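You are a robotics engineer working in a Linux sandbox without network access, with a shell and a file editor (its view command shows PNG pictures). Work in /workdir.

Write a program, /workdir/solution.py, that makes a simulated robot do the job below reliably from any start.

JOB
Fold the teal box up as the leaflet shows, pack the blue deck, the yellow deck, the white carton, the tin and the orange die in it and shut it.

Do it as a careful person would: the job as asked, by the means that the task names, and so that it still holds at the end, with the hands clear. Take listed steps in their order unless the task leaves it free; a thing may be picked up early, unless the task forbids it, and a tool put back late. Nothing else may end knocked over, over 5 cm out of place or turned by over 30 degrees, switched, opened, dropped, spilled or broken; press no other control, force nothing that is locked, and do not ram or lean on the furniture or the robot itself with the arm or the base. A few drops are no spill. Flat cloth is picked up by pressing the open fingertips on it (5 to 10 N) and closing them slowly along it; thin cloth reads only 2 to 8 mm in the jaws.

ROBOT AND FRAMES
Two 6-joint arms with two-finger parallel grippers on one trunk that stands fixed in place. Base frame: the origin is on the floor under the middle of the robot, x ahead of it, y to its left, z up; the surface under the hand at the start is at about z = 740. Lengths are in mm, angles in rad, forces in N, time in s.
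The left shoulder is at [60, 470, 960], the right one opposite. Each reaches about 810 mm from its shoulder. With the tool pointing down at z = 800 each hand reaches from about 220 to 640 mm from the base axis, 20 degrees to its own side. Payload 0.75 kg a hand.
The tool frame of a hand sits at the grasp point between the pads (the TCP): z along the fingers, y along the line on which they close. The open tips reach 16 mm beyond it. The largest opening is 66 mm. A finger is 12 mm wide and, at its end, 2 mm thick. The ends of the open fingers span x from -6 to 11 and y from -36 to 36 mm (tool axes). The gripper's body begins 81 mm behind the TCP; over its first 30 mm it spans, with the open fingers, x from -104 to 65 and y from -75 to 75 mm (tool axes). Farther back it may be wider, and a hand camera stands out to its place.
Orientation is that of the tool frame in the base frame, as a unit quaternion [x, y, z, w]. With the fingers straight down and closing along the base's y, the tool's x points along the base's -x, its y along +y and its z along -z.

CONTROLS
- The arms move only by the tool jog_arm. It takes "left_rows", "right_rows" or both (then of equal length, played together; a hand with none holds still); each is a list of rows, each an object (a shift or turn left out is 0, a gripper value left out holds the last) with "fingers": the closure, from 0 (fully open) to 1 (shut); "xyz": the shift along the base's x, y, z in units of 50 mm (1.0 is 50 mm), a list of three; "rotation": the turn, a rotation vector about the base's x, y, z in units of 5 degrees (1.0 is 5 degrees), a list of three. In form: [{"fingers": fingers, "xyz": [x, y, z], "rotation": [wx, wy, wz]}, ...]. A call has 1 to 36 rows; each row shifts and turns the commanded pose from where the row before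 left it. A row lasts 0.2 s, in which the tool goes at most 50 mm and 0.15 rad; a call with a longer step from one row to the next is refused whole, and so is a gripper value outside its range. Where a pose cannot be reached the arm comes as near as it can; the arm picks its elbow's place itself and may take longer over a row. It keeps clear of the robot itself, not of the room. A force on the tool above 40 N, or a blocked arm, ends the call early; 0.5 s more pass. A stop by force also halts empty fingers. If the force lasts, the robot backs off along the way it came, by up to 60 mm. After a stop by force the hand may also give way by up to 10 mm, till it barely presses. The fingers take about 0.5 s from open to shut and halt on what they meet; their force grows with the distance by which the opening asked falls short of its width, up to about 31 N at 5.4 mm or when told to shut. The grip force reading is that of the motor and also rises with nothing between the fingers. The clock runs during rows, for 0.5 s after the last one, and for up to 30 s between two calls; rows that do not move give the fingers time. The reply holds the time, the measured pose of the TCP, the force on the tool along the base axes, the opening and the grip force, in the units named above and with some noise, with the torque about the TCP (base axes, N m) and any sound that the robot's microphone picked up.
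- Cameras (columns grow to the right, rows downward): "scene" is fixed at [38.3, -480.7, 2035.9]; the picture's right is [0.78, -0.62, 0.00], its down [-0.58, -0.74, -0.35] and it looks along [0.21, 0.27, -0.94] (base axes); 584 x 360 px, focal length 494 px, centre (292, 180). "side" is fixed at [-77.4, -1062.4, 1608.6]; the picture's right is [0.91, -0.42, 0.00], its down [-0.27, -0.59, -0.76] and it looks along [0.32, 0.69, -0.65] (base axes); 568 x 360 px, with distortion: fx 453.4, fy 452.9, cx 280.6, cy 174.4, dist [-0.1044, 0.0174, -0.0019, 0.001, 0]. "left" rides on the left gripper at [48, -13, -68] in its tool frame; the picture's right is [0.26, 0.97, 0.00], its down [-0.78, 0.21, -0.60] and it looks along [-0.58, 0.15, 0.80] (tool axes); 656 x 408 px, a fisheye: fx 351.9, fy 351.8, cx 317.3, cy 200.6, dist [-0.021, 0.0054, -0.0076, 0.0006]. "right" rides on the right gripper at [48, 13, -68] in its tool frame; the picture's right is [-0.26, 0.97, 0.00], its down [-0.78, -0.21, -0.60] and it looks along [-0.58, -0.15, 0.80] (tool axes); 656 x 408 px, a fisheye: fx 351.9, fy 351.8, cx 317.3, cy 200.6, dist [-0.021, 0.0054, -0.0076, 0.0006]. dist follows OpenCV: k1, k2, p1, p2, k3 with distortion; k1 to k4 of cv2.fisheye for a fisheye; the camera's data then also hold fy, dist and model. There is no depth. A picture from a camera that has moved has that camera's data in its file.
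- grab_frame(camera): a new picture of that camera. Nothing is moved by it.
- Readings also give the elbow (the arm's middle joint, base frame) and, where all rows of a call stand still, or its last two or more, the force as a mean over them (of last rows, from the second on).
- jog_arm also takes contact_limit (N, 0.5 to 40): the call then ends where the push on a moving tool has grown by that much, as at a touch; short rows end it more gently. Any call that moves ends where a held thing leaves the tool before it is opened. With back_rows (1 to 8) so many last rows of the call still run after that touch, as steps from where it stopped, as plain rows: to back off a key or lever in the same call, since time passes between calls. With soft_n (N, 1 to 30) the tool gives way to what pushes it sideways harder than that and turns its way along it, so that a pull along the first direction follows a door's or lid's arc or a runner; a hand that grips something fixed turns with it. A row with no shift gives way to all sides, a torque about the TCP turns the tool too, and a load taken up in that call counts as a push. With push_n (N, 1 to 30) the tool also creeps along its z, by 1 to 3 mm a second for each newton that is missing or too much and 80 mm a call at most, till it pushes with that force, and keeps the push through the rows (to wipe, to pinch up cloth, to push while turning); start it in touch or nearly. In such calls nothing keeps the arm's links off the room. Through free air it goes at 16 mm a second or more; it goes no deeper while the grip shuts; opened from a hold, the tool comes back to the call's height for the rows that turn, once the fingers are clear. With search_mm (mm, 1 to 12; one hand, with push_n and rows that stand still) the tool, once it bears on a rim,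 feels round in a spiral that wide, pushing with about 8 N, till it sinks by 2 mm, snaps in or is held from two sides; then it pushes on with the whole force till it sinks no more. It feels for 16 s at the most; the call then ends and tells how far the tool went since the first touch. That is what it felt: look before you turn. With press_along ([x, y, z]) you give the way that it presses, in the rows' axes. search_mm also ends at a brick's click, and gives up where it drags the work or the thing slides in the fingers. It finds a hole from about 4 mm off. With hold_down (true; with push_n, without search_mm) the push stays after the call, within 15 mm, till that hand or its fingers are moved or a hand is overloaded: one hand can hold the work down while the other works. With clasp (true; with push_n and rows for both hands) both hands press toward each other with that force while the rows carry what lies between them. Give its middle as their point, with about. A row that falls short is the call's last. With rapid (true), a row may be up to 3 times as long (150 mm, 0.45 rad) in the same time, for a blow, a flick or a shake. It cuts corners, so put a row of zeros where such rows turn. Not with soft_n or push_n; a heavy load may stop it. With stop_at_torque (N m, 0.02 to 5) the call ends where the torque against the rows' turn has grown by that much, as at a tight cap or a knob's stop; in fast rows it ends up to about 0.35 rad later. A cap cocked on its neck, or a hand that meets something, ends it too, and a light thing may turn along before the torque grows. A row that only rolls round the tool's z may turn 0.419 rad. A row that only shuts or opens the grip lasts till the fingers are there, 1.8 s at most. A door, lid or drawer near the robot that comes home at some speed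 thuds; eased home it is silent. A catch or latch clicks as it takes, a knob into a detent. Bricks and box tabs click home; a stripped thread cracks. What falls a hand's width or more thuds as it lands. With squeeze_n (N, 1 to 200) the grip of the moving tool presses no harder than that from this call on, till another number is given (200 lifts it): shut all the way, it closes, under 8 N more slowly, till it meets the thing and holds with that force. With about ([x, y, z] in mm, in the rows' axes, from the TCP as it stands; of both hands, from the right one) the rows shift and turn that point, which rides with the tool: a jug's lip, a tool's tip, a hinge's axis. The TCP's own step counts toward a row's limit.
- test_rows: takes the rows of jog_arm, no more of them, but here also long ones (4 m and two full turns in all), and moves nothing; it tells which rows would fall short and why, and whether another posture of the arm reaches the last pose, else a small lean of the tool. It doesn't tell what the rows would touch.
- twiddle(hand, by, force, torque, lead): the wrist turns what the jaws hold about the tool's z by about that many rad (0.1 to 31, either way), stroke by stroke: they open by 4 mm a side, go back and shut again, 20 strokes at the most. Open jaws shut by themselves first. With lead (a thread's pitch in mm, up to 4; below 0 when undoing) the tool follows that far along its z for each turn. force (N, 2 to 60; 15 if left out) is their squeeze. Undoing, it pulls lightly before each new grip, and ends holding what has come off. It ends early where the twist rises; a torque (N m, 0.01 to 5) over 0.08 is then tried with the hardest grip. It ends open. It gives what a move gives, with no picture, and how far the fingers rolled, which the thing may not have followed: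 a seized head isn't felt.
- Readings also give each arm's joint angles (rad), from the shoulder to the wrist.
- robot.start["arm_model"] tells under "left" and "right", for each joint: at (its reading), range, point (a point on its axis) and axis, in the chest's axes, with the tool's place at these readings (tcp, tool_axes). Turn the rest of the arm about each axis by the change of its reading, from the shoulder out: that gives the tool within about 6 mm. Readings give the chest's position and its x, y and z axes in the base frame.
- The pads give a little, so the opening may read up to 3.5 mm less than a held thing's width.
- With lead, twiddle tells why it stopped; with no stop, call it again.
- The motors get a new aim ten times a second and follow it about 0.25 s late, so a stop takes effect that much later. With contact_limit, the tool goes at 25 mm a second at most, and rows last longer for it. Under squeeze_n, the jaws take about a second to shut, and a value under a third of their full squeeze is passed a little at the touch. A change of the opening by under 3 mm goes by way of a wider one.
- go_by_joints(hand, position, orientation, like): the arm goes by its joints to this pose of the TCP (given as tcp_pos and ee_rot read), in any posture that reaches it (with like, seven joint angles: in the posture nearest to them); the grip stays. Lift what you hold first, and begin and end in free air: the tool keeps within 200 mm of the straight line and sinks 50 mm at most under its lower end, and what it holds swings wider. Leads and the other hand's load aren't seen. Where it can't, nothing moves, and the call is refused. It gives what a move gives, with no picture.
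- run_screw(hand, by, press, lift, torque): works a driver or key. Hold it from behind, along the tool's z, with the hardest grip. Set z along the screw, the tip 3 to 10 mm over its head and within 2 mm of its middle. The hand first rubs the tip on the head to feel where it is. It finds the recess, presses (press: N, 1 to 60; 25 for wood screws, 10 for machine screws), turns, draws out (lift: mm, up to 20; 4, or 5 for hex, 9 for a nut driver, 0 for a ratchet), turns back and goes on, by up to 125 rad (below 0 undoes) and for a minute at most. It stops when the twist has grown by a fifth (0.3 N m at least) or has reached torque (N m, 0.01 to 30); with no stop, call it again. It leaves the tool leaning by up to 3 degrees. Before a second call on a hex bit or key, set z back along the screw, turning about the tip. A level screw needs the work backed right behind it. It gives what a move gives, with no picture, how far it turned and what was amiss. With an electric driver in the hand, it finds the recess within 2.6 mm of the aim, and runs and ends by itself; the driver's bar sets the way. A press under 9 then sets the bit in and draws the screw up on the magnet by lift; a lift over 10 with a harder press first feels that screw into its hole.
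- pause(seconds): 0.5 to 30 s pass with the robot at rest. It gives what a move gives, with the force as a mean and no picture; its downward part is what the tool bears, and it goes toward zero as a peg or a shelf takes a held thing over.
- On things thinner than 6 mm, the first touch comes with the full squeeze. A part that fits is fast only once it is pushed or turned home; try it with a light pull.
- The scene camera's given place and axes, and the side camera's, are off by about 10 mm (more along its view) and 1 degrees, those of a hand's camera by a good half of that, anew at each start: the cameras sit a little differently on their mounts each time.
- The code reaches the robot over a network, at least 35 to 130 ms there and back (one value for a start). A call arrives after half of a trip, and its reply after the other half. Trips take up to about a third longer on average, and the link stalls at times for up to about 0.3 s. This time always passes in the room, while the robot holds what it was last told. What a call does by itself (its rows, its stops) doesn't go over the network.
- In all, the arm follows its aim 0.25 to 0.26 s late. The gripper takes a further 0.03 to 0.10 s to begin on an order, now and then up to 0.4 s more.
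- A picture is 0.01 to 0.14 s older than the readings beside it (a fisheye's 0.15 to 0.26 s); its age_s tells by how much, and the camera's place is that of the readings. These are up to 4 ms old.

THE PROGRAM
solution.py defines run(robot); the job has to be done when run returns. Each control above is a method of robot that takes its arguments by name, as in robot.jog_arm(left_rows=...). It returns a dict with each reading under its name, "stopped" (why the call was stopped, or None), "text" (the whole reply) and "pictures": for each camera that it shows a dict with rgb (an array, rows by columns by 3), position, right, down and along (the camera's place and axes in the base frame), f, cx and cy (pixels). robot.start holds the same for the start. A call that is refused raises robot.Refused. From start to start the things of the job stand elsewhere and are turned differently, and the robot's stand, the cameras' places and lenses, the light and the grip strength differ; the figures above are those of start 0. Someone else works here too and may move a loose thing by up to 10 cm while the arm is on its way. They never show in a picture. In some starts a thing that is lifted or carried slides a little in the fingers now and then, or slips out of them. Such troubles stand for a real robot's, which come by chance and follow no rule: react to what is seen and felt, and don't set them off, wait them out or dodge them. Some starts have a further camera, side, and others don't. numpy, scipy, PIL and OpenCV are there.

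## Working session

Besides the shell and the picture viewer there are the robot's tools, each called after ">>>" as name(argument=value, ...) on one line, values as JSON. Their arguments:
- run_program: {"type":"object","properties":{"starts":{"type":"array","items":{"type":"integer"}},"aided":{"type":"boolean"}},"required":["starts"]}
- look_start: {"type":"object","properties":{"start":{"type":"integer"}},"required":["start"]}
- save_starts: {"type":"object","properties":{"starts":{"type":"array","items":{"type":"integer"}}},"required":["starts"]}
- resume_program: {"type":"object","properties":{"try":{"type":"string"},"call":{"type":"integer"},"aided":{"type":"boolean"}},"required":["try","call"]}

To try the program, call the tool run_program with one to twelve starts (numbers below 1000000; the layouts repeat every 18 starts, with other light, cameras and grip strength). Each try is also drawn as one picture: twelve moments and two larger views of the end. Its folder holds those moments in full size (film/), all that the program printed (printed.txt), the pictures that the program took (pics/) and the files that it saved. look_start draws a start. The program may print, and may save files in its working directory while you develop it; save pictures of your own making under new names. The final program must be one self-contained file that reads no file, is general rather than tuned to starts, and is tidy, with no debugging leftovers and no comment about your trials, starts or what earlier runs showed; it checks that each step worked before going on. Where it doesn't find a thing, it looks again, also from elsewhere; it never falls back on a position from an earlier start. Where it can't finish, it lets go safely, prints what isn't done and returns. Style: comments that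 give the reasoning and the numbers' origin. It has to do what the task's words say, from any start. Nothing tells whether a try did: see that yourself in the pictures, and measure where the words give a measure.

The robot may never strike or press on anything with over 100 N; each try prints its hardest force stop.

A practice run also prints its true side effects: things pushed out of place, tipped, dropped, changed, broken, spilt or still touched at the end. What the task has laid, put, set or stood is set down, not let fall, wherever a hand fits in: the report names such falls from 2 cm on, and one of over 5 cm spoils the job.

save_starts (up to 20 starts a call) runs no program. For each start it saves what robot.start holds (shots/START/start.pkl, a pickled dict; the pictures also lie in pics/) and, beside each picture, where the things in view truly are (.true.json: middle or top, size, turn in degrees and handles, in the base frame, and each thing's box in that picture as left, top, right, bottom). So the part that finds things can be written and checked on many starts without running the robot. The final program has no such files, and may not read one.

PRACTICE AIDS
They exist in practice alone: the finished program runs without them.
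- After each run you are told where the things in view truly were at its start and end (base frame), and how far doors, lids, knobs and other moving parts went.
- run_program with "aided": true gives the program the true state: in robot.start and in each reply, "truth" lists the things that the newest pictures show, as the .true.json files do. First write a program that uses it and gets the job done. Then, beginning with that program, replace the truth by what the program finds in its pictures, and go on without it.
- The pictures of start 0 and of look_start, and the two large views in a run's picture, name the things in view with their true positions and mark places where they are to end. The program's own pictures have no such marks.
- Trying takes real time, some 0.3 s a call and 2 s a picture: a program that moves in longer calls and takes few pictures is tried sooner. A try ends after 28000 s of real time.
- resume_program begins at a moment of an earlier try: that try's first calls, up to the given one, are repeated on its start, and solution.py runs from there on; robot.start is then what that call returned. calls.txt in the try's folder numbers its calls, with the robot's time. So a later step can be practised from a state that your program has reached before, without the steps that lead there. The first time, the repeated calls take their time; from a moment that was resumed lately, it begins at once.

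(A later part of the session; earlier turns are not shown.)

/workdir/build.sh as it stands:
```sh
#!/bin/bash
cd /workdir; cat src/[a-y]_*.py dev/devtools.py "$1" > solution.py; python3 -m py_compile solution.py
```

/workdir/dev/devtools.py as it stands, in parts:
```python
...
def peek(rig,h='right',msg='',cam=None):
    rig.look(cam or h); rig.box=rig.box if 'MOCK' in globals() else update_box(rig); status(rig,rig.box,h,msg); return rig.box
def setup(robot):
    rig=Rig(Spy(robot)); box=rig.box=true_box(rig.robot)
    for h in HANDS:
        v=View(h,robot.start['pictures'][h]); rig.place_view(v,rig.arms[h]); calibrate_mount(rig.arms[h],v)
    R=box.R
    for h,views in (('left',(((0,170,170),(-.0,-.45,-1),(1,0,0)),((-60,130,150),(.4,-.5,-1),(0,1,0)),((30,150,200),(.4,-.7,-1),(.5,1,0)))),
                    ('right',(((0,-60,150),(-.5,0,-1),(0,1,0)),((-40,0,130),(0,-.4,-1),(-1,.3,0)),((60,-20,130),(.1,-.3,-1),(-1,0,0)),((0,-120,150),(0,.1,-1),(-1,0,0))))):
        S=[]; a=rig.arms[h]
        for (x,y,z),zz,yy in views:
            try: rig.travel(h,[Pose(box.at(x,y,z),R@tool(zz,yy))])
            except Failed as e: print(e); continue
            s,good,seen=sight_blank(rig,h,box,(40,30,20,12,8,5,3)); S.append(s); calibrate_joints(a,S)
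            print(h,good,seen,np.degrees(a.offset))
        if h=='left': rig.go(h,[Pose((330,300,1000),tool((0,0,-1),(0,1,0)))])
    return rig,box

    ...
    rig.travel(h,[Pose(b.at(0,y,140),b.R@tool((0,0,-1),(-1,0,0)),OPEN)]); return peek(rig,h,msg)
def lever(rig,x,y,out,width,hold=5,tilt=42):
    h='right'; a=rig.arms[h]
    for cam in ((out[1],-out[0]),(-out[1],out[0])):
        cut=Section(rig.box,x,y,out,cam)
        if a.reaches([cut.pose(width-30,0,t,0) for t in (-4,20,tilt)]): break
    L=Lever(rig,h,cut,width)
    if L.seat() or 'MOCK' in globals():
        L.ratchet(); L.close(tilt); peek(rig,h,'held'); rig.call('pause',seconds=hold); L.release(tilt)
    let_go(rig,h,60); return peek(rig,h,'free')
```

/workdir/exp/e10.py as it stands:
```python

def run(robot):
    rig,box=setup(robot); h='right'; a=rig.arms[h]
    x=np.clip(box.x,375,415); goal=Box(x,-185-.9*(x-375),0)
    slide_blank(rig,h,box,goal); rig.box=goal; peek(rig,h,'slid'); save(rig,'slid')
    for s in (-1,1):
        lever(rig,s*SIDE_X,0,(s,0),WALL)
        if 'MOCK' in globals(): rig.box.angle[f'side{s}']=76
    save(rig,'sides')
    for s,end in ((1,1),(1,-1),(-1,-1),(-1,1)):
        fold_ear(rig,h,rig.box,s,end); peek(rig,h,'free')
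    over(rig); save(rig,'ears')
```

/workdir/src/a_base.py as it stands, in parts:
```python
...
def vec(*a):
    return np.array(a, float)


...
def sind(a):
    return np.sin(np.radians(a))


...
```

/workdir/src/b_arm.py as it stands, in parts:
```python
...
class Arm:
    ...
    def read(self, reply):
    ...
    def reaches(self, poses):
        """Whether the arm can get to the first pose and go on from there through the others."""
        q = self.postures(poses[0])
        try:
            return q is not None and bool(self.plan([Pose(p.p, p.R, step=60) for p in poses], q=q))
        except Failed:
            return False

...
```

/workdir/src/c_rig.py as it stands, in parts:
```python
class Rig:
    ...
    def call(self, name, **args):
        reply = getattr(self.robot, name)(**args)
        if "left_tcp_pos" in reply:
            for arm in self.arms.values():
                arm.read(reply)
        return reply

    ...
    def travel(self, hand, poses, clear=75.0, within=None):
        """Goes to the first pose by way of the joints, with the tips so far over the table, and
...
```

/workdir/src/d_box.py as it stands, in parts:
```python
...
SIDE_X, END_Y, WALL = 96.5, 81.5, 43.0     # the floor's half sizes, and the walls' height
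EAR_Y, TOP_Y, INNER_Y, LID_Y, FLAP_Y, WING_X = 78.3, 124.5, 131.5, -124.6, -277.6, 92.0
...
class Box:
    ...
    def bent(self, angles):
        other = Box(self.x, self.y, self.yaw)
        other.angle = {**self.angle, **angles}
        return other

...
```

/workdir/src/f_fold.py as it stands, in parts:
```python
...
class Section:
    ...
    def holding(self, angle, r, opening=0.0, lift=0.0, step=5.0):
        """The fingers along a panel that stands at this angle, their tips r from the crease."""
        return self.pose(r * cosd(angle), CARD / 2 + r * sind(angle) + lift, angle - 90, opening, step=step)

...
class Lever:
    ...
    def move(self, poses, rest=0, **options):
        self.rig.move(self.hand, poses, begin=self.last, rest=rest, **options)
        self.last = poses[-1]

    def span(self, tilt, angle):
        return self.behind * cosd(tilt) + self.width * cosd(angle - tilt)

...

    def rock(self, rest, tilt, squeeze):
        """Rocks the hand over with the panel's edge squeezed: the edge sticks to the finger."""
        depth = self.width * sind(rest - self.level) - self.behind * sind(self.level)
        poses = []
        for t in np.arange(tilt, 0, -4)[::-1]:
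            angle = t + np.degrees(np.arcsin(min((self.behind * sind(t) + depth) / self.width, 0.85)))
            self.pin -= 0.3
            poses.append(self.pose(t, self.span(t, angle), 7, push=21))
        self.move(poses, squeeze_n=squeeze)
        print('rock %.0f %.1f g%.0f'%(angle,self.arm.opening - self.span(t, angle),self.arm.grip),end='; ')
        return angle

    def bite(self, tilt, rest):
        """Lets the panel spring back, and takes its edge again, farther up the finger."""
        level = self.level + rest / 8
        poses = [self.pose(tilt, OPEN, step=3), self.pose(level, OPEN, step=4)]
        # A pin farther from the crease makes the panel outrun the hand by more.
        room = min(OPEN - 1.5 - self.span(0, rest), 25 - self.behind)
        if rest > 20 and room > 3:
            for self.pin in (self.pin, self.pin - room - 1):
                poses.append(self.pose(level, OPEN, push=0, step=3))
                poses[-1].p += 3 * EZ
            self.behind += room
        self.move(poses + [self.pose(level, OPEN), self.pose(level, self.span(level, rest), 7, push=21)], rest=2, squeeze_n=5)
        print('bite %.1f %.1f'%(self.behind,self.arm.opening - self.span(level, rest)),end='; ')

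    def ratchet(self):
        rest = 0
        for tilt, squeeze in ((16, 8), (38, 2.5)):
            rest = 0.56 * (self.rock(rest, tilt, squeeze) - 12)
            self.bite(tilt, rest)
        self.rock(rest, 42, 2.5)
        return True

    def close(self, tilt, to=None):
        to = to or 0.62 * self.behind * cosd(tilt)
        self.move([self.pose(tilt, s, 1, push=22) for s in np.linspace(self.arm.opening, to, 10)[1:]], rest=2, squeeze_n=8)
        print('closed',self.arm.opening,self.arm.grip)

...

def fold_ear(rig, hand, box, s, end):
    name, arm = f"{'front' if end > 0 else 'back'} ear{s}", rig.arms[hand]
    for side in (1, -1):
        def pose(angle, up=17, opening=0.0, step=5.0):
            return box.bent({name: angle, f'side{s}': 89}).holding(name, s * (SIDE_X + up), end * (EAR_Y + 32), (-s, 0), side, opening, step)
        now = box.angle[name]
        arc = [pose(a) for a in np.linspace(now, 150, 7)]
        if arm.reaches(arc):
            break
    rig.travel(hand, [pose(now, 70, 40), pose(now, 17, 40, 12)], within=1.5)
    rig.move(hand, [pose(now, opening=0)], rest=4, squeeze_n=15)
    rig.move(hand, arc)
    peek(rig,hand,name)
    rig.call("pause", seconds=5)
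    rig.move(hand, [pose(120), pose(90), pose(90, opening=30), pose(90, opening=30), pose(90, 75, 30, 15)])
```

```bash
cd /workdir && python3 - <<'EOF'
s=open('src/f_fold.py').read()
i=s.index('    def rock('); j=s.index('    def bite(')
s=s[:i]+'''    def rock(self, rest, tilt):
        """Rocks the hand over with the panel's edge squeezed: the edge sticks to the finger."""
        depth = self.width * sind(rest - self.level) - self.behind * sind(self.level)
        # Tilted, the push on the pin closes the fingers by itself, so the motor has to ease off.
        for tilts, squeeze in (((2, 8, 12, 16), 7), (np.arange(tilt, 17, -4)[::-1], 2.5)):
            poses = []
            for t in tilts:
                angle = t + np.degrees(np.arcsin(min((self.behind * sind(t) + depth) / self.width, 0.85)))
                self.pin -= 1.5 if t == 2 else 0.3
                poses.append(self.pose(t, self.span(t, angle), 7, push=21, step=2))
            if poses:
                self.move(poses, squeeze_n=squeeze)
                error = self.arm.opening - self.span(t, angle)
                print('rock %.0f %.1f g%.0f'%(angle,error,self.arm.grip),end='; ')
                if error < -5.5 and rest < 22:
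                    return t, None
        return t, angle

'''+s[j:]
i=s.index('    def ratchet('); j=s.index('    def close(')
s=s[:i]+'''    def ratchet(self, elastic=12):
        rest = 0
        for _ in range(6):
            tilt, angle = self.rock(rest, 16 if rest < 3 else 38 if rest < 22 else 42)
            if rest >= 22:
                return True
            rest = max(rest, 0.56 * (angle - elastic), 3) if angle else rest
            self.bite(tilt, rest)
        return False

'''+s[j:]
i=s.index('def fold_ear(')
s=s[:i]+'''def fold_ear(rig, hand, box, s, end, mode):
    name, arm = f"{'front' if end > 0 else 'back'} ear{s}", rig.arms[hand]
    for side in (1, -1):
        def pose(angle, up=17, opening=0.0, step=5.0, wall=89, push=0):
            p = box.bent({name: angle, f'side{s}': wall}).holding(name, s * (SIDE_X + up), end * (EAR_Y + 32), (-s, 0), side, opening, step)
            p.push = vec(0, 0, -push)
            return p
        now = box.angle[name]
        arc = [pose(a, wall=np.interp(a,(30,90),(89,82)), push=mode*np.interp(a,(40,90),(0,5))) for a in np.linspace(now, 140, 7)]
        if arm.reaches(arc):
            break
    rig.travel(hand, [pose(now, 70, 40), pose(now, 17, 40, 12)], within=1.5)
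    rig.move(hand, [pose(now, opening=0)], rest=3, squeeze_n=200)
    if not mode:
        for p in arc[-2:]: p.step=0.8
    rig.move(hand, arc, rest=15)
    peek(rig,hand,name)
    rig.move(hand, [pose(110, wall=82), pose(82, wall=82), pose(82, opening=30, wall=82), pose(82, opening=30, wall=82), pose(82, 70, 30, 15)])
'''
open('src/f_fold.py','w').write(s)
s=open('exp/e10.py').read()
s=s.replace("fold_ear(rig,h,rig.box,s,end)","fold_ear(rig,h,rig.box,s,end,s>0)")
open('exp/e10.py','w').write(s)
s=open('dev/devtools.py').read()
s=s.replace("            print(h,good,seen,np.degrees(a.offset))\n","")
s=s.replace("L.ratchet(); L.close(tilt); peek(rig,h,'held'); rig.call('pause',seconds=hold)","L.ratchet(elastic); L.close(tilt); rig.call('pause',seconds=hold)").replace("hold=5,tilt=42","hold=4,tilt=42,elastic=12")
open('dev/devtools.py','w').write(s)
EOF
./build.sh exp/e10.py; for s in 2 6 16; do python3 dev/mock.py $s 2>&1 | tail -2; done
```

```text
mock ok
mock ok
mock ok
```

>>> run_program(starts=[2,4], aided=true)

```text
start 2: the program ran to its end; ended at 346 s after 116 calls; force stops 0; side effects: none; picture: runs/030_start2/film.png
truly, at the start (base frame, mm): teal box middle [419.0, -180.0, 741.0], turned 177.0 degrees; blue deck middle [484.0, 151.0, 758.0], turned -87.0 degrees; teal box inside top [418.0, -182.0, 743.0], turned 177.0 degrees; yellow deck middle [483.0, 55.0, 758.0], turned -94.0 degrees; white carton middle [383.0, 56.0, 762.0], turned -85.0 degrees; tin middle [384.0, 152.0, 761.0], turned -90.0 degrees; orange die middle [293.0, 104.0, 761.0], turned -76.0 degrees; red parts board middle [388.0, 104.0, 744.0], turned -90.0 degrees; teal box right side middle [301.0, -174.0, 741.0], turned to 0.0 degrees (shut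 90.0, open 0.0); teal box inner wall middle [427.0, -28.0, 741.0], turned to 0.0 degrees (shut 90.0, open 0.0); teal box right front ear middle [306.0, -69.0, 741.0], turned to -0.0 degrees (shut 90.0, open 0.0); teal box wall top middle [425.0, -52.0, 741.0], turned to -0.0 degrees (shut 90.0, open 0.0); teal box front wall middle [424.0, -77.0, 741.0], turned to -0.0 degrees (shut 90.0, open 0.0); teal box right back ear middle [295.0, -276.0, 741.0], turned to 0.0 degrees (shut 90.0, open 0.0); teal box back wall middle [413.0, -283.0, 741.0], turned to -0.0 degrees (shut 90.0, open 0.0); teal box left side middle [537.0, -187.0, 741.0], turned to 0.0 degrees (shut 90.0, open 0.0)
truly, at the end (base frame, mm): teal box middle [404.0, -211.0, 741.0], turned 180.0 degrees; blue deck middle [484.0, 151.0, 758.0], turned -87.0 degrees; teal box inside top [404.0, -212.0, 743.0], turned 180.0 degrees; yellow deck middle [483.0, 55.0, 758.0], turned -94.0 degrees; white carton middle [383.0, 56.0, 762.0], turned -85.0 degrees; tin middle [384.0, 152.0, 761.0], turned -90.0 degrees; orange die middle [293.0, 104.0, 761.0], turned -76.0 degrees; teal box back wall middle [403.0, -314.0, 742.0], turned to 0.0 degrees (shut 90.0, open 0.0); teal box right side middle [288.0, -210.0, 751.0], turned to 26.3 degrees (shut 90.0, open 0.0); teal box right back ear middle [288.0, -312.0, 751.0], turned to 0.2 degrees (shut 90.0, open 0.0); teal box left side middle [520.0, -211.0, 750.0], turned to 24.2 degrees (shut 90.0, open 0.0); teal box left back ear middle [519.0, -314.0, 750.0], turned to 0.2 degrees (shut 90.0, open 0.0); teal box front wall middle [405.0, -107.0, 742.0], turned to 0.2 degrees (shut 90.0, open 0.0); teal box lid middle [403.0, -412.0, 742.0], turned to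 -0.0 degrees (shut 90.0, open 0.0); teal box wall top middle [405.0, -82.0, 742.0], turned to -0.0 degrees (shut 90.0, open 0.0); teal box right front ear middle [289.0, -105.0, 751.0], turned to -0.0 degrees (shut 90.0, open 0.0)
truly, parts that move: teal box right side turns from 90 (shut) to 0 (open) degrees: 0 at the start, 0 to 50 on the way, 26.3 at the end; teal box inner wall turns from 90 (shut) to 0 (open) degrees: 0 at the start, 0 to 0 on the way, -0 at the end; teal box right front ear turns from 90 (shut) to 0 (open) degrees: -0 at the start, -0 to -0 on the way, -0 at the end; teal box wall top turns from 90 (shut) to 0 (open) degrees: -0 at the start, -0 to -0 on the way, -0 at the end; teal box front wall turns from 90 (shut) to 0 (open) degrees: -0 at the start, -0 to 0.5 on the way, 0.2 at the end; teal box right back ear turns from 90 (shut) to 0 (open) degrees: 0 at the start, 0 to 0.2 on the way, 0.2 at the end; teal box back wall turns from 90 (shut) to 0 (open) degrees: -0 at the start, -0 to 0.2 on the way, 0 at the end; teal box left side turns from 90 (shut) to 0 (open) degrees: 0 at the start, 0 to 30.8 on the way, 24.2 at the end
20 slid r p 3.5,-59.4,74.6 z 0,0,-100 op 66.1 g 0.1 F 0,1,-2 | 414,-212,741 179.0 0 {}
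== checkpoint slid call 20
..behind 14.7 7.1; rock 25 -0.8 g5; bite 14.7 0.5; rock 33 -0.0 g6; rock 62 -6.4 g4; bite 14.7 -5.7; rock 33 -7.2 g0; bite 14.7 -6.3; rock 33 -7.5 g0; bite 14.7 -5.9; rock 33 -7.3 g0; bite 14.7 -6.6; rock 33 -7.4 g0; bite 14.7 -5.1; closed 7.5 0.1
44 free r p -120.4,-0.3,68.5 z -8,-1,-100 op 66.0 g 0.2 F -1,0,-2 | 440,-209,742 -180.0 0 {side-1=27}
....behind 14.9 6.6; rock 24 -0.1 g5; bite 14.9 0.5; rock 31 0.5 g5;   !! 61 stopped in row 11 (right hand): the held thing left the tool; the commanded pose is now the measured one ['stopped in row 11 (right hand): the held thing left the tool; the commanded pose is now the measured one']
rock 60 -6.3 g0; bite 14.9 -5.5; rock 31 -3.3 g0; rock 60 -9.7 g0; bite 14.9 -7.3; rock 31 -8.1 g0; bite 14.9 -3.5; rock 31 -8.2 g0; bite 14.9 -5.1; rock 31 -8.6 g0; bite 14.9 -1.6; closed 3.1 0.0
77 free r p 116.7,7.0,62.2 z 2,6,-100 op 65.7 g 0.0 F 0,1,-2 | 404,-211,741 180.0 0 {side1=24}
== checkpoint sides call 77
84 front ear1 r p 76.6,52.3,15.3 z -16,4,-99 op 0.0 g 19.5 F -2,-1,0 | 404,-211,741 180.0 0 {side-1=26, side1=24}
86 free r p 63.8,85.2,69.1 z -2,3,-100 op 30.0 g 0.0 F 4,5,-2 | 404,-211,741 180.0 0 {side-1=26, side1=24}
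93 back ear1 r p 78.6,-55.9,18.5 z -10,-3,-99 op 0.0 g 19.6 F -3,-1,1 | 404,-211,741 180.0 0 {side-1=26, side1=24}
95 free r p 67.9,-83.7,73.2 z 2,-1,-100 op 30.0 g 0.1 F 4,2,-1 | 404,-211,741 180.0 0 {side-1=26, side1=24}
101 back ear-1 r p -75.3,-48.4,21.4 z 13,4,-99 op 0.1 g 19.7 F -1,0,0 | 404,-211,741 180.0 0 {side-1=26, side1=24}
103 free r p -63.4,-76.0,76.3 z 4,5,-100 op 29.8 g 0.1 F -1,0,-2 | 404,-211,741 180.0 0 {side-1=26, side1=24}
112 front ear-1 r p -77.2,52.6,21.2 z 18,-3,-98 op 0.1 g 19.0 F 1,2,-2 | 404,-211,741 180.0 0 {side-1=26, side1=24}
114 free r p -65.0,81.7,71.1 z 5,0,-100 op 29.8 g 0.2 F -1,-1,-3 | 404,-211,741 180.0 0 {side-1=26, side1=24}
116  r p -5.1,-43.1,141.8 z -1,-1,-100 op 66.4 g 0.0 F 2,1,-2 | 404,-211,741 180.0 0 {side-1=26, side1=24}
== checkpoint ears call 116

start 4: the program ran to its end; ended at 333 s after 107 calls; force stops 0; side effects: none; picture: runs/030_start4/film.png
truly, at the start (base frame, mm): teal box middle [440.0, -49.0, 741.0], turned -162.0 degrees; blue deck middle [593.0, 306.0, 758.0], turned -87.0 degrees; teal box inside top [441.0, -50.0, 743.0], turned -162.0 degrees; yellow deck middle [593.0, 210.0, 758.0], turned -94.0 degrees; white carton middle [493.0, 210.0, 762.0], turned -85.0 degrees; tin middle [493.0, 306.0, 761.0], turned -90.0 degrees; orange die middle [403.0, 258.0, 761.0], turned -76.0 degrees; teal box right front ear middle [296.0, 16.0, 741.0], turned to -0.0 degrees (shut 90.0, open 0.0); teal box right side middle [328.0, -84.0, 741.0], turned to 0.0 degrees (shut 90.0, open 0.0); teal box front wall middle [409.0, 50.0, 741.0], turned to -0.0 degrees (shut 90.0, open 0.0); teal box wall top middle [402.0, 74.0, 741.0], turned to -0.0 degrees (shut 90.0, open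 0.0); teal box right back ear middle [359.0, -182.0, 741.0], turned to 0.0 degrees (shut 90.0, open 0.0); teal box inner wall middle [394.0, 97.0, 741.0], turned to 0.0 degrees (shut 90.0, open 0.0); red parts board middle [498.0, 258.0, 744.0], turned -90.0 degrees; teal box back wall middle [472.0, -147.0, 741.0], turned to -0.0 degrees (shut 90.0, open 0.0); teal box left front ear middle [521.0, 88.0, 741.0], turned to -0.0 degrees (shut 90.0, open 0.0)
truly, at the end (base frame, mm): teal box middle [379.0, -229.0, 742.0], turned -173.0 degrees; blue deck middle [593.0, 306.0, 758.0], turned -87.0 degrees; teal box inside top [379.0, -230.0, 743.0], turned -173.0 degrees; yellow deck middle [593.0, 210.0, 758.0], turned -94.0 degrees; white carton middle [493.0, 210.0, 762.0], turned -85.0 degrees; tin middle [493.0, 306.0, 761.0], turned -90.0 degrees; orange die middle [403.0, 258.0, 761.0], turned -76.0 degrees; teal box right back ear middle [313.0, -324.0, 766.0], turned to 69.4 degrees (shut 90.0, open 0.0); teal box back wall middle [391.0, -331.0, 742.0], turned to -0.0 degrees (shut 90.0, open 0.0); teal box right side middle [281.0, -240.0, 763.0], turned to 82.9 degrees (shut 90.0, open 0.0); teal box left side middle [497.0, -215.0, 742.0], turned to 0.9 degrees (shut 90.0, open 0.0); teal box right front ear middle [295.0, -149.0, 766.0], turned to 66.2 degrees (shut 90.0, open 0.0); teal box left back ear middle [508.0, -317.0, 742.0], turned to 0.7 degrees (shut 90.0, open 0.0); teal box front wall middle [367.0, -126.0, 742.0], turned to 0.8 degrees (shut 90.0, open 0.0); teal box lid middle [402.0, -429.0, 742.0], turned to 0.0 degrees (shut 90.0, open 0.0); teal box wall top middle [365.0, -101.0, 742.0], turned to 0.1 degrees (shut 90.0, open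 0.0)
truly, parts that move: teal box right front ear turns from 90 (shut) to 0 (open) degrees: -0 at the start, -17.3 to 121 on the way, 66.2 at the end; teal box right side turns from 90 (shut) to 0 (open) degrees: 0 at the start, 0 to 142.2 on the way, 82.9 at the end; teal box front wall turns from 90 (shut) to 0 (open) degrees: -0 at the start, -0 to 1.2 on the way, 0.8 at the end; teal box wall top turns from 90 (shut) to 0 (open) degrees: -0 at the start, -0 to 0.1 on the way, 0.1 at the end; teal box right back ear turns from 90 (shut) to 0 (open) degrees: 0 at the start, -17.3 to 125.4 on the way, 69.4 at the end; teal box inner wall turns from 90 (shut) to 0 (open) degrees: 0 at the start, 0 to 0 on the way, -0 at the end; teal box back wall turns from 90 (shut) to 0 (open) degrees: -0 at the start, -1.1 to 0.6 on the way, -0 at the end; teal box left front ear turns from 90 (shut) to 0 (open) degrees: -0 at the start, -0 to 1.3 on the way, 1.1 at the end
the right arm can't reach [ 458. -106.  890.]
the right arm can't reach [503. -50. 870.]
15 slid r p -1.8,-62.8,70.9 z -1,0,-100 op 66.0 g 0.1 F -1,-1,-2 | 406,-210,742 -170.0 0 {}
== checkpoint slid call 15
.behind 16.6 4.9; rock 27 -0.4 g6; bite 16.6 0.4; rock 35 0.1 g6; rock 65 -1.8 g4; bite 25.0 0.3; rock 64 2.3 g4; rock 100 -9.7 g0; closed 14.7 6.4
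33 free r p -102.4,-5.7,68.4 z -8,-1,-100 op 65.4 g 0.0 F 0,0,-2 | 423,-203,742 -169.0 0 {front ear-1=-3, side-1=82, back ear-1=-3}
......behind 21.2 4.8; rock 25 -7.3 g0; bite 21.2 0.3; rock 25 -6.8 g0; bite 21.2 0.5; rock 25 -7.9 g0; bite 21.2 0.5; rock 25 -6.9 g0; bite 21.2 0.4; rock 25 -7.1 g0; bite 21.2 0.5; rock 25 -7.2 g0; bite 21.2 0.4; closed 10.0 0.0
66 free r p 102.2,1.1,64.8 z 10,0,-100 op 66.4 g 0.0 F -1,-1,-1 | 415,-208,741 -169.0 0 {side-1=82}
== checkpoint sides call 66
77 front ear1 r p 79.9,49.1,17.6 z -14,-3,-99 op 0.0 g 25.6 F -2,-1,1 | 415,-208,741 -169.0 0 {front ear-1=-3, side-1=82}
79 free r p 67.3,81.5,71.0 z -3,-2,-100 op 29.9 g 0.0 F 7,4,-1 | 415,-208,741 -169.0 0 {front ear-1=-3, side-1=82}
85 back ear1 r p 76.7,-53.4,19.2 z -16,1,-99 op 0.0 g 26.1 F -3,-2,0 | 415,-208,741 -169.0 0 {side-1=82, back ear-1=-3}
87 free r p 66.4,-82.1,72.5 z -3,0,-100 op 30.1 g 0.0 F 5,1,-2 | 415,-208,741 -169.0 0 {side-1=82, back ear-1=-3}
93 back ear-1 r p -74.6,-57.2,23.2 z 14,-5,-99 op 1.6 g 33.7 F 2,1,0 | 390,-190,743 -154.0 1 {front ear-1=-3, side-1=83, back ear-1=125}
95 free r p -71.5,-90.1,74.6 z 1,-1,-100 op 30.0 g 0.1 F 0,1,-2 | 391,-189,742 -154.0 0 {front ear-1=-3, side-1=80, back ear-1=69}
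103 front ear-1 r p -74.5,63.4,23.3 z 12,5,-99 op 2.0 g 33.4 F 2,2,0 | 380,-230,742 -174.0 1 {front ear-1=121, side-1=86, back ear-1=69}
105 free r p -73.1,95.6,73.3 z 1,1,-100 op 29.9 g 0.0 F 0,0,-2 | 379,-229,742 -173.0 0 {front ear-1=66, side-1=83, back ear-1=69}
107  r p -0.1,-41.3,142.9 z 0,0,-100 op 66.2 g 0.0 F 3,2,-1 | 379,-229,742 -173.0 0 {front ear-1=66, side-1=83, back ear-1=69}
== checkpoint ears call 107
```

```bash
cd /workdir; ls; ls runs | tail -20; wc -l src/*.py dev/*.py exp/e10.py; cat src/a_base.py src/b_arm.py
```

```text
__pycache__
build.sh
dev
exp
pics
runs
shots
solution.py
src
start0
012_start2
013_start2
014_start2
015_start2
016_start2
017_start2
018_start2
019_start2
020_start2
021_start2
022_start2
023_start2
024_start2
025_start2
026_start2
027_start2
028_start2
029_start2
030_start2
030_start4
  123 src/a_base.py
  171 src/b_arm.py
  128 src/c_rig.py
  138 src/d_box.py
   35 src/e_cal.py
  163 src/f_fold.py
   35 dev/an1.py
   35 dev/an2.py
   37 dev/cam.py
   91 dev/devtools.py
   43 dev/fing.py
   49 dev/fit0.py
   46 dev/fit1.py
   28 dev/kin.py
   37 dev/mock.py
   20 dev/show.py
   10 dev/t1.py
   12 exp/e10.py
 1201 total
import numpy as np
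import cv2
from scipy.ndimage import gaussian_filter1d, map_coordinates
from scipy.optimize import least_squares
from scipy.spatial.transform import Rotation

HANDS = ("left", "right")
TABLE = 740.0
EX, EY, EZ = np.eye(3)


class Failed(Exception):
    """A step could not be brought to its end."""


# ---------------------------------------------------------------- geometry

def vec(*a):
    return np.array(a, float)


def unit(v):
    v = np.asarray(v, float)
    return v / np.linalg.norm(v)


def exp_rot(w):
    return cv2.Rodrigues(np.asarray(w, float))[0]


def log_rot(R):
    return Rotation.from_matrix(R).as_rotvec()


def turn(axis, degrees):
    return exp_rot(unit(axis) * np.radians(degrees))


def sind(a):
    return np.sin(np.radians(a))


def cosd(a):
    return np.cos(np.radians(a))


def wrap(a, period=360.0):
    return (a + period / 2) % period - period / 2


def tool(z, y):
    """Tool axes with the fingers along z and the closing line as near to y as can be."""
    z = unit(z)
    y = unit(np.asarray(y, float) - z * (z @ y))
    return np.column_stack([np.cross(y, z), y, z])


# ---------------------------------------------------------------- cameras

class View:
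    """One picture with its lens and its place (rows of R: right, down, along)."""

    def __init__(self, name, pic):
        self.name = name
        self.rgb = pic["rgb"]
        self.pos = np.array(pic["position"], float)
        self.R = Rotation.from_matrix([pic["right"], pic["down"], pic["along"]]).as_matrix()
        self.f = vec(pic["f"], pic.get("fy", pic["f"]))
        self.c = vec(pic["cx"], pic["cy"])
        self.dist = np.array(pic.get("dist", np.zeros(5)), float)
        self.fisheye = pic.get("model") == "fisheye"
        self.opening = None

    def pixels(self, c):
        """Pixels of points given in the camera's own axes."""
        k = self.dist
        if self.fisheye:
            r = np.hypot(c[:, 0], c[:, 1]) + 1e-9
            t = np.minimum(np.arctan2(r, c[:, 2]), 1.5)
            t2 = t * t
            m = c[:, :2] * (t * (1 + t2 * (k[0] + t2 * (k[1] + t2 * (k[2] + t2 * k[3])))) / r)[:, None]
        else:
            x, y = (c[:, :2] / np.maximum(c[:, 2:], 1.0)).T
            r2 = np.minimum(x * x + y * y, 1.5)
            s = 1 + r2 * (k[0] + r2 * (k[1] + r2 * k[4]))
            m = np.column_stack([x * s + 2 * k[2] * x * y + k[3] * (r2 + 2 * x * x),
                                 y * s + 2 * k[3] * x * y + k[2] * (r2 + 2 * y * y)])
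        return m * self.f + self.c

    def project(self, points, shift=None):
        """Pixels of world points; shift = (rotation vector, offset) moves the camera."""
        d = np.atleast_2d(points) - self.pos
        if shift is not None:
            d = (d - shift[3:]) @ exp_rot(shift[:3])
        return self.pixels(d @ self.R.T)

    def move(self, shift):
        self.R = self.R @ exp_rot(shift[:3]).T
        self.pos = self.pos + shift[3:]

    def rays(self, uv):
        K = np.array([[self.f[0], 0, self.c[0]], [0, self.f[1], self.c[1]], [0, 0, 1]])
        undo = cv2.fisheye.undistortPoints if self.fisheye else cv2.undistortPoints
        m = undo(np.asarray(uv, float).reshape(-1, 1, 2), K, self.dist)[:, 0]
        return np.column_stack([m, np.ones(len(m))]) @ self.R

    def on_plane(self, uv, z):
        d = self.rays(uv)
        return self.pos + d * ((z - self.pos[2]) / d[:, 2])[:, None]


def sample(image, uv):
    return map_coordinates(image, [uv[..., 1], uv[..., 0]], order=1, cval=np.nan)


def peak(score, steps):
    """Place (between the steps) and height of the highest score in each row."""
    rows = np.arange(len(score))
    k = score.argmax(1)
    j = np.clip(k, 1, score.shape[1] - 2)
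    a, b, c = score[rows, j - 1], score[rows, j], score[rows, j + 1]
    sub = np.clip(0.5 * (a - c) / np.minimum(a - 2 * b + c, -1e-6), -0.5, 0.5)
    return steps[j] + sub * (steps[1] - steps[0]), np.where(j == k, b, 0.0), j


# ---------------------------------------------------------------- arms

TIP = vec(4.0, 0.0, 16.0)     # middle of the fingers' end edges in the tool frame
TIP_HALF = 5.3                # half the length of such an edge
OPEN = 66.0
# Per joint: the lag that friction leaves behind the command (rad), the droop for each
# metre of the wrist's lever (rad), and the stiffness (N m per rad).
PLAY = vec(5.5, 11.3, 9.0, 3.5, 3.0, 7.0) * 1e-3
DROOP = vec(0.0, -0.045, -0.05, 0.0, 0.0, 0.0)
STIFF = vec(200.0, 270.0, 270.0, 100.0, 100.0, 50.0)


class Pose:
    """Where the fingertips are to go: place, axes, opening, push (N) and mm a row."""

    def __init__(self, p, R, opening=None, push=(0, 0, 0), step=30.0):
        self.p, self.R, self.opening = np.array(p, float), R, opening
        self.push, self.step = np.array(push, float), step


class Arm:
    """One arm. Poses are those of the fingertips, and true ones as far as pictures tell."""

    def __init__(self, name, start):
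        model = start["arm_model"][name]
        self.name = name
        self.joints = [i for i, (low, high) in enumerate(model["range"]) if high > low]
        chest = np.array(start["chest position"], float)
        self.zero = np.array(model["at"])[self.joints]
        self.limits = np.array(model["range"])[self.joints]
        self.points = np.array(model["point"])[self.joints] + chest
        self.axes = np.array([unit(model["axis"][i]) for i in self.joints])
        self.R0 = Rotation.from_matrix(np.array(model["tool_axes"]).T).as_matrix()
        self.p0 = np.array(model["tcp"]) + chest + self.R0 @ TIP
        self.shoulder = self.points[1]
        self.offset = np.zeros(6)     # true joint angles less the read ones
        self.local = np.zeros(6)      # what the last picture added to that
        self.bias = np.zeros(6)       # lag behind the command that the model doesn't explain
        self.slack = np.zeros(6)      # where each joint's command stands within its play
        self.push = np.zeros(3)
        self.opening_asked = OPEN
        self.camera_at = self.camera_axes = None
        self.read(start)
        self.order = self.q - self.droop(self.q)

    def fk(self, q):
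        """Place and axes of the fingertips, and the Jacobian (mm and rad for each rad)."""
        R, t = np.eye(3), np.zeros(3)
        axes, points = np.empty((6, 3)), np.empty((6, 3))
        for i in range(6):
            axes[i], points[i] = R @ self.axes[i], R @ self.points[i] + t
            R = R @ exp_rot(self.axes[i] * (q[i] - self.zero[i]))
            t = points[i] - R @ self.points[i]
        p = R @ self.p0 + t
        return p, R @ self.R0, np.vstack([np.cross(axes, p - points).T, axes.T])

    def ik(self, p, R, q):
        """Joint angles near q for a pose, or None where it is out of reach."""
        q = np.array(q, float)
        for _ in range(60):
            p1, R1, J = self.fk(q)
            e = np.r_[p - p1, 200 * log_rot(R @ R1.T)]
            if np.abs(e).max() < 0.01:
                return q
            J[3:] *= 200
            d = np.linalg.solve(J.T @ J + 9 * np.eye(6), J.T @ e)
            q += d * min(1.0, 0.4 / np.abs(d).max())
        return None

    def droop(self, q):
        p, R, J = self.fk(q)
        return DROOP * (J[2] - np.cross(J[3:].T, 216 * R[:, 2])[:, 2]) / 1000

    def read(self, reply):
        n = self.name
        self.read_R = Rotation.from_quat(reply[n + "_ee_rot"]).as_matrix()
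        self.read_tcp = np.array(reply[n + "_tcp_pos"], float)
        q = np.array(reply[n + "_joint angles"])[self.joints]
        fine = self.ik(self.read_tcp + self.read_R @ TIP, self.read_R, q)
        self.q = q if fine is None else fine
        self.opening = reply[n + "_opening"]
        self.force = np.array(reply[n + "_wrist_force"], float)
        self.grip = reply[n + "_grasp_force"]

    @property
    def true_q(self):
        return self.q + self.offset + self.local

    @property
    def p(self):
        return self.fk(self.true_q)[0]

    @property
    def R(self):
        return self.fk(self.true_q)[1]

    def give(self, q, push):
        """How far the command has to lie beyond q for the fingertips to push so."""
        return self.fk(q)[2][:3].T @ push / 1000 / STIFF

    def plan(self, poses, begin=None, q=None):
        """Per row: the joints' command, their slack, the opening and the push."""
        shift = self.offset + self.local
        if q is None:
            q = self.true_q if begin is None else self.ik(begin.p, begin.R, self.true_q)
        if q is None:
            raise Failed(f"the {self.name} arm can't reach {begin.p.round()}")
        p, R, _ = self.fk(q)
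        slack, opening, push, steps = self.slack, self.opening_asked, self.push, []
        for to in poses:
            w = log_rot(to.R @ R.T)
            wanted = opening if to.opening is None else to.opening
            # The TCP and the wrist sweep farther than the tips in a turn.
            n = int(np.ceil(max(np.linalg.norm(to.p - p) / to.step, 1,
                                np.linalg.norm(w) / min(0.11, 0.02 * to.step))))
            for s in np.arange(1, n + 1) / n:
                q1 = self.ik(p + s * (to.p - p), exp_rot(s * w) @ R, q)
                if q1 is None or not self.within(q1 - shift):
                    raise Failed(f"the {self.name} arm can't reach {to.p.round()}")
                # A joint that reverses first has to cross its play.
                slack = np.clip(slack + 8 * (q1 - q), -PLAY, PLAY)
                q, f = q1, push + s * (to.push - push)
                order = q - shift - self.droop(q) + self.bias + slack + self.give(q, f)
                steps.append((order, slack, opening + s * (wanted - opening), f))
            p, R, opening, push = to.p, to.R, wanted, to.push
        return steps

    def postures(self, pose):
        """The joint angles, with the elbow up and the wrist not flipped, that reach a pose."""
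        found = []
        d = pose.p - self.shoulder
        for roll in (-2.0, 0.0, 2.0):
            q = self.ik(pose.p, pose.R, np.r_[self.heading(d), 0.3, 1.4, 0.0, 1.4, roll])
            if q is not None and abs(q[3]) < 1.9 and q[4] > 0.2:
                q[5] = wrap(q[5], 2 * np.pi)
                if self.within(q - self.offset - self.local):
                    return q
        return None

    def heading(self, d):
        ahead = self.p0 - self.shoulder
        return self.zero[0] + self.axes[0, 2] * wrap(np.arctan2(d[1], d[0]) - np.arctan2(ahead[1], ahead[0]), 2 * np.pi)

    def reaches(self, poses):
        """Whether the arm can get to the first pose and go on from there through the others."""
        q = self.postures(poses[0])
        try:
            return q is not None and bool(self.plan([Pose(p.p, p.R, step=60) for p in poses], q=q))
        except Failed:
            return False

    def within(self, q):
        return q[2] > 0.2 and np.all((q > self.limits[:, 0] + 0.05) & (q < self.limits[:, 1] - 0.05))

    def rows(self, steps):
        p, R, _ = self.fk(self.order)
        rows = []
        for order, _, opening, _ in steps:
            p1, R1, _ = self.fk(order)
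            rows.append({"xyz": (((p1 - R1 @ TIP) - (p - R @ TIP)) / 50).tolist(),
                         "rotation": (np.degrees(log_rot(R1 @ R.T)) / 5).tolist(),
                         "fingers": float(np.clip(1 - opening / OPEN, 0, 1))})
            p, R = p1, R1
        return rows

    def learn_bias(self, gain=0.8):
        """In free air, what is left of the lag belongs to the bias."""
        lag = self.order - self.q + self.droop(self.true_q) - self.slack - self.give(self.true_q, self.push)
        self.bias += gain * (lag - self.bias)
```

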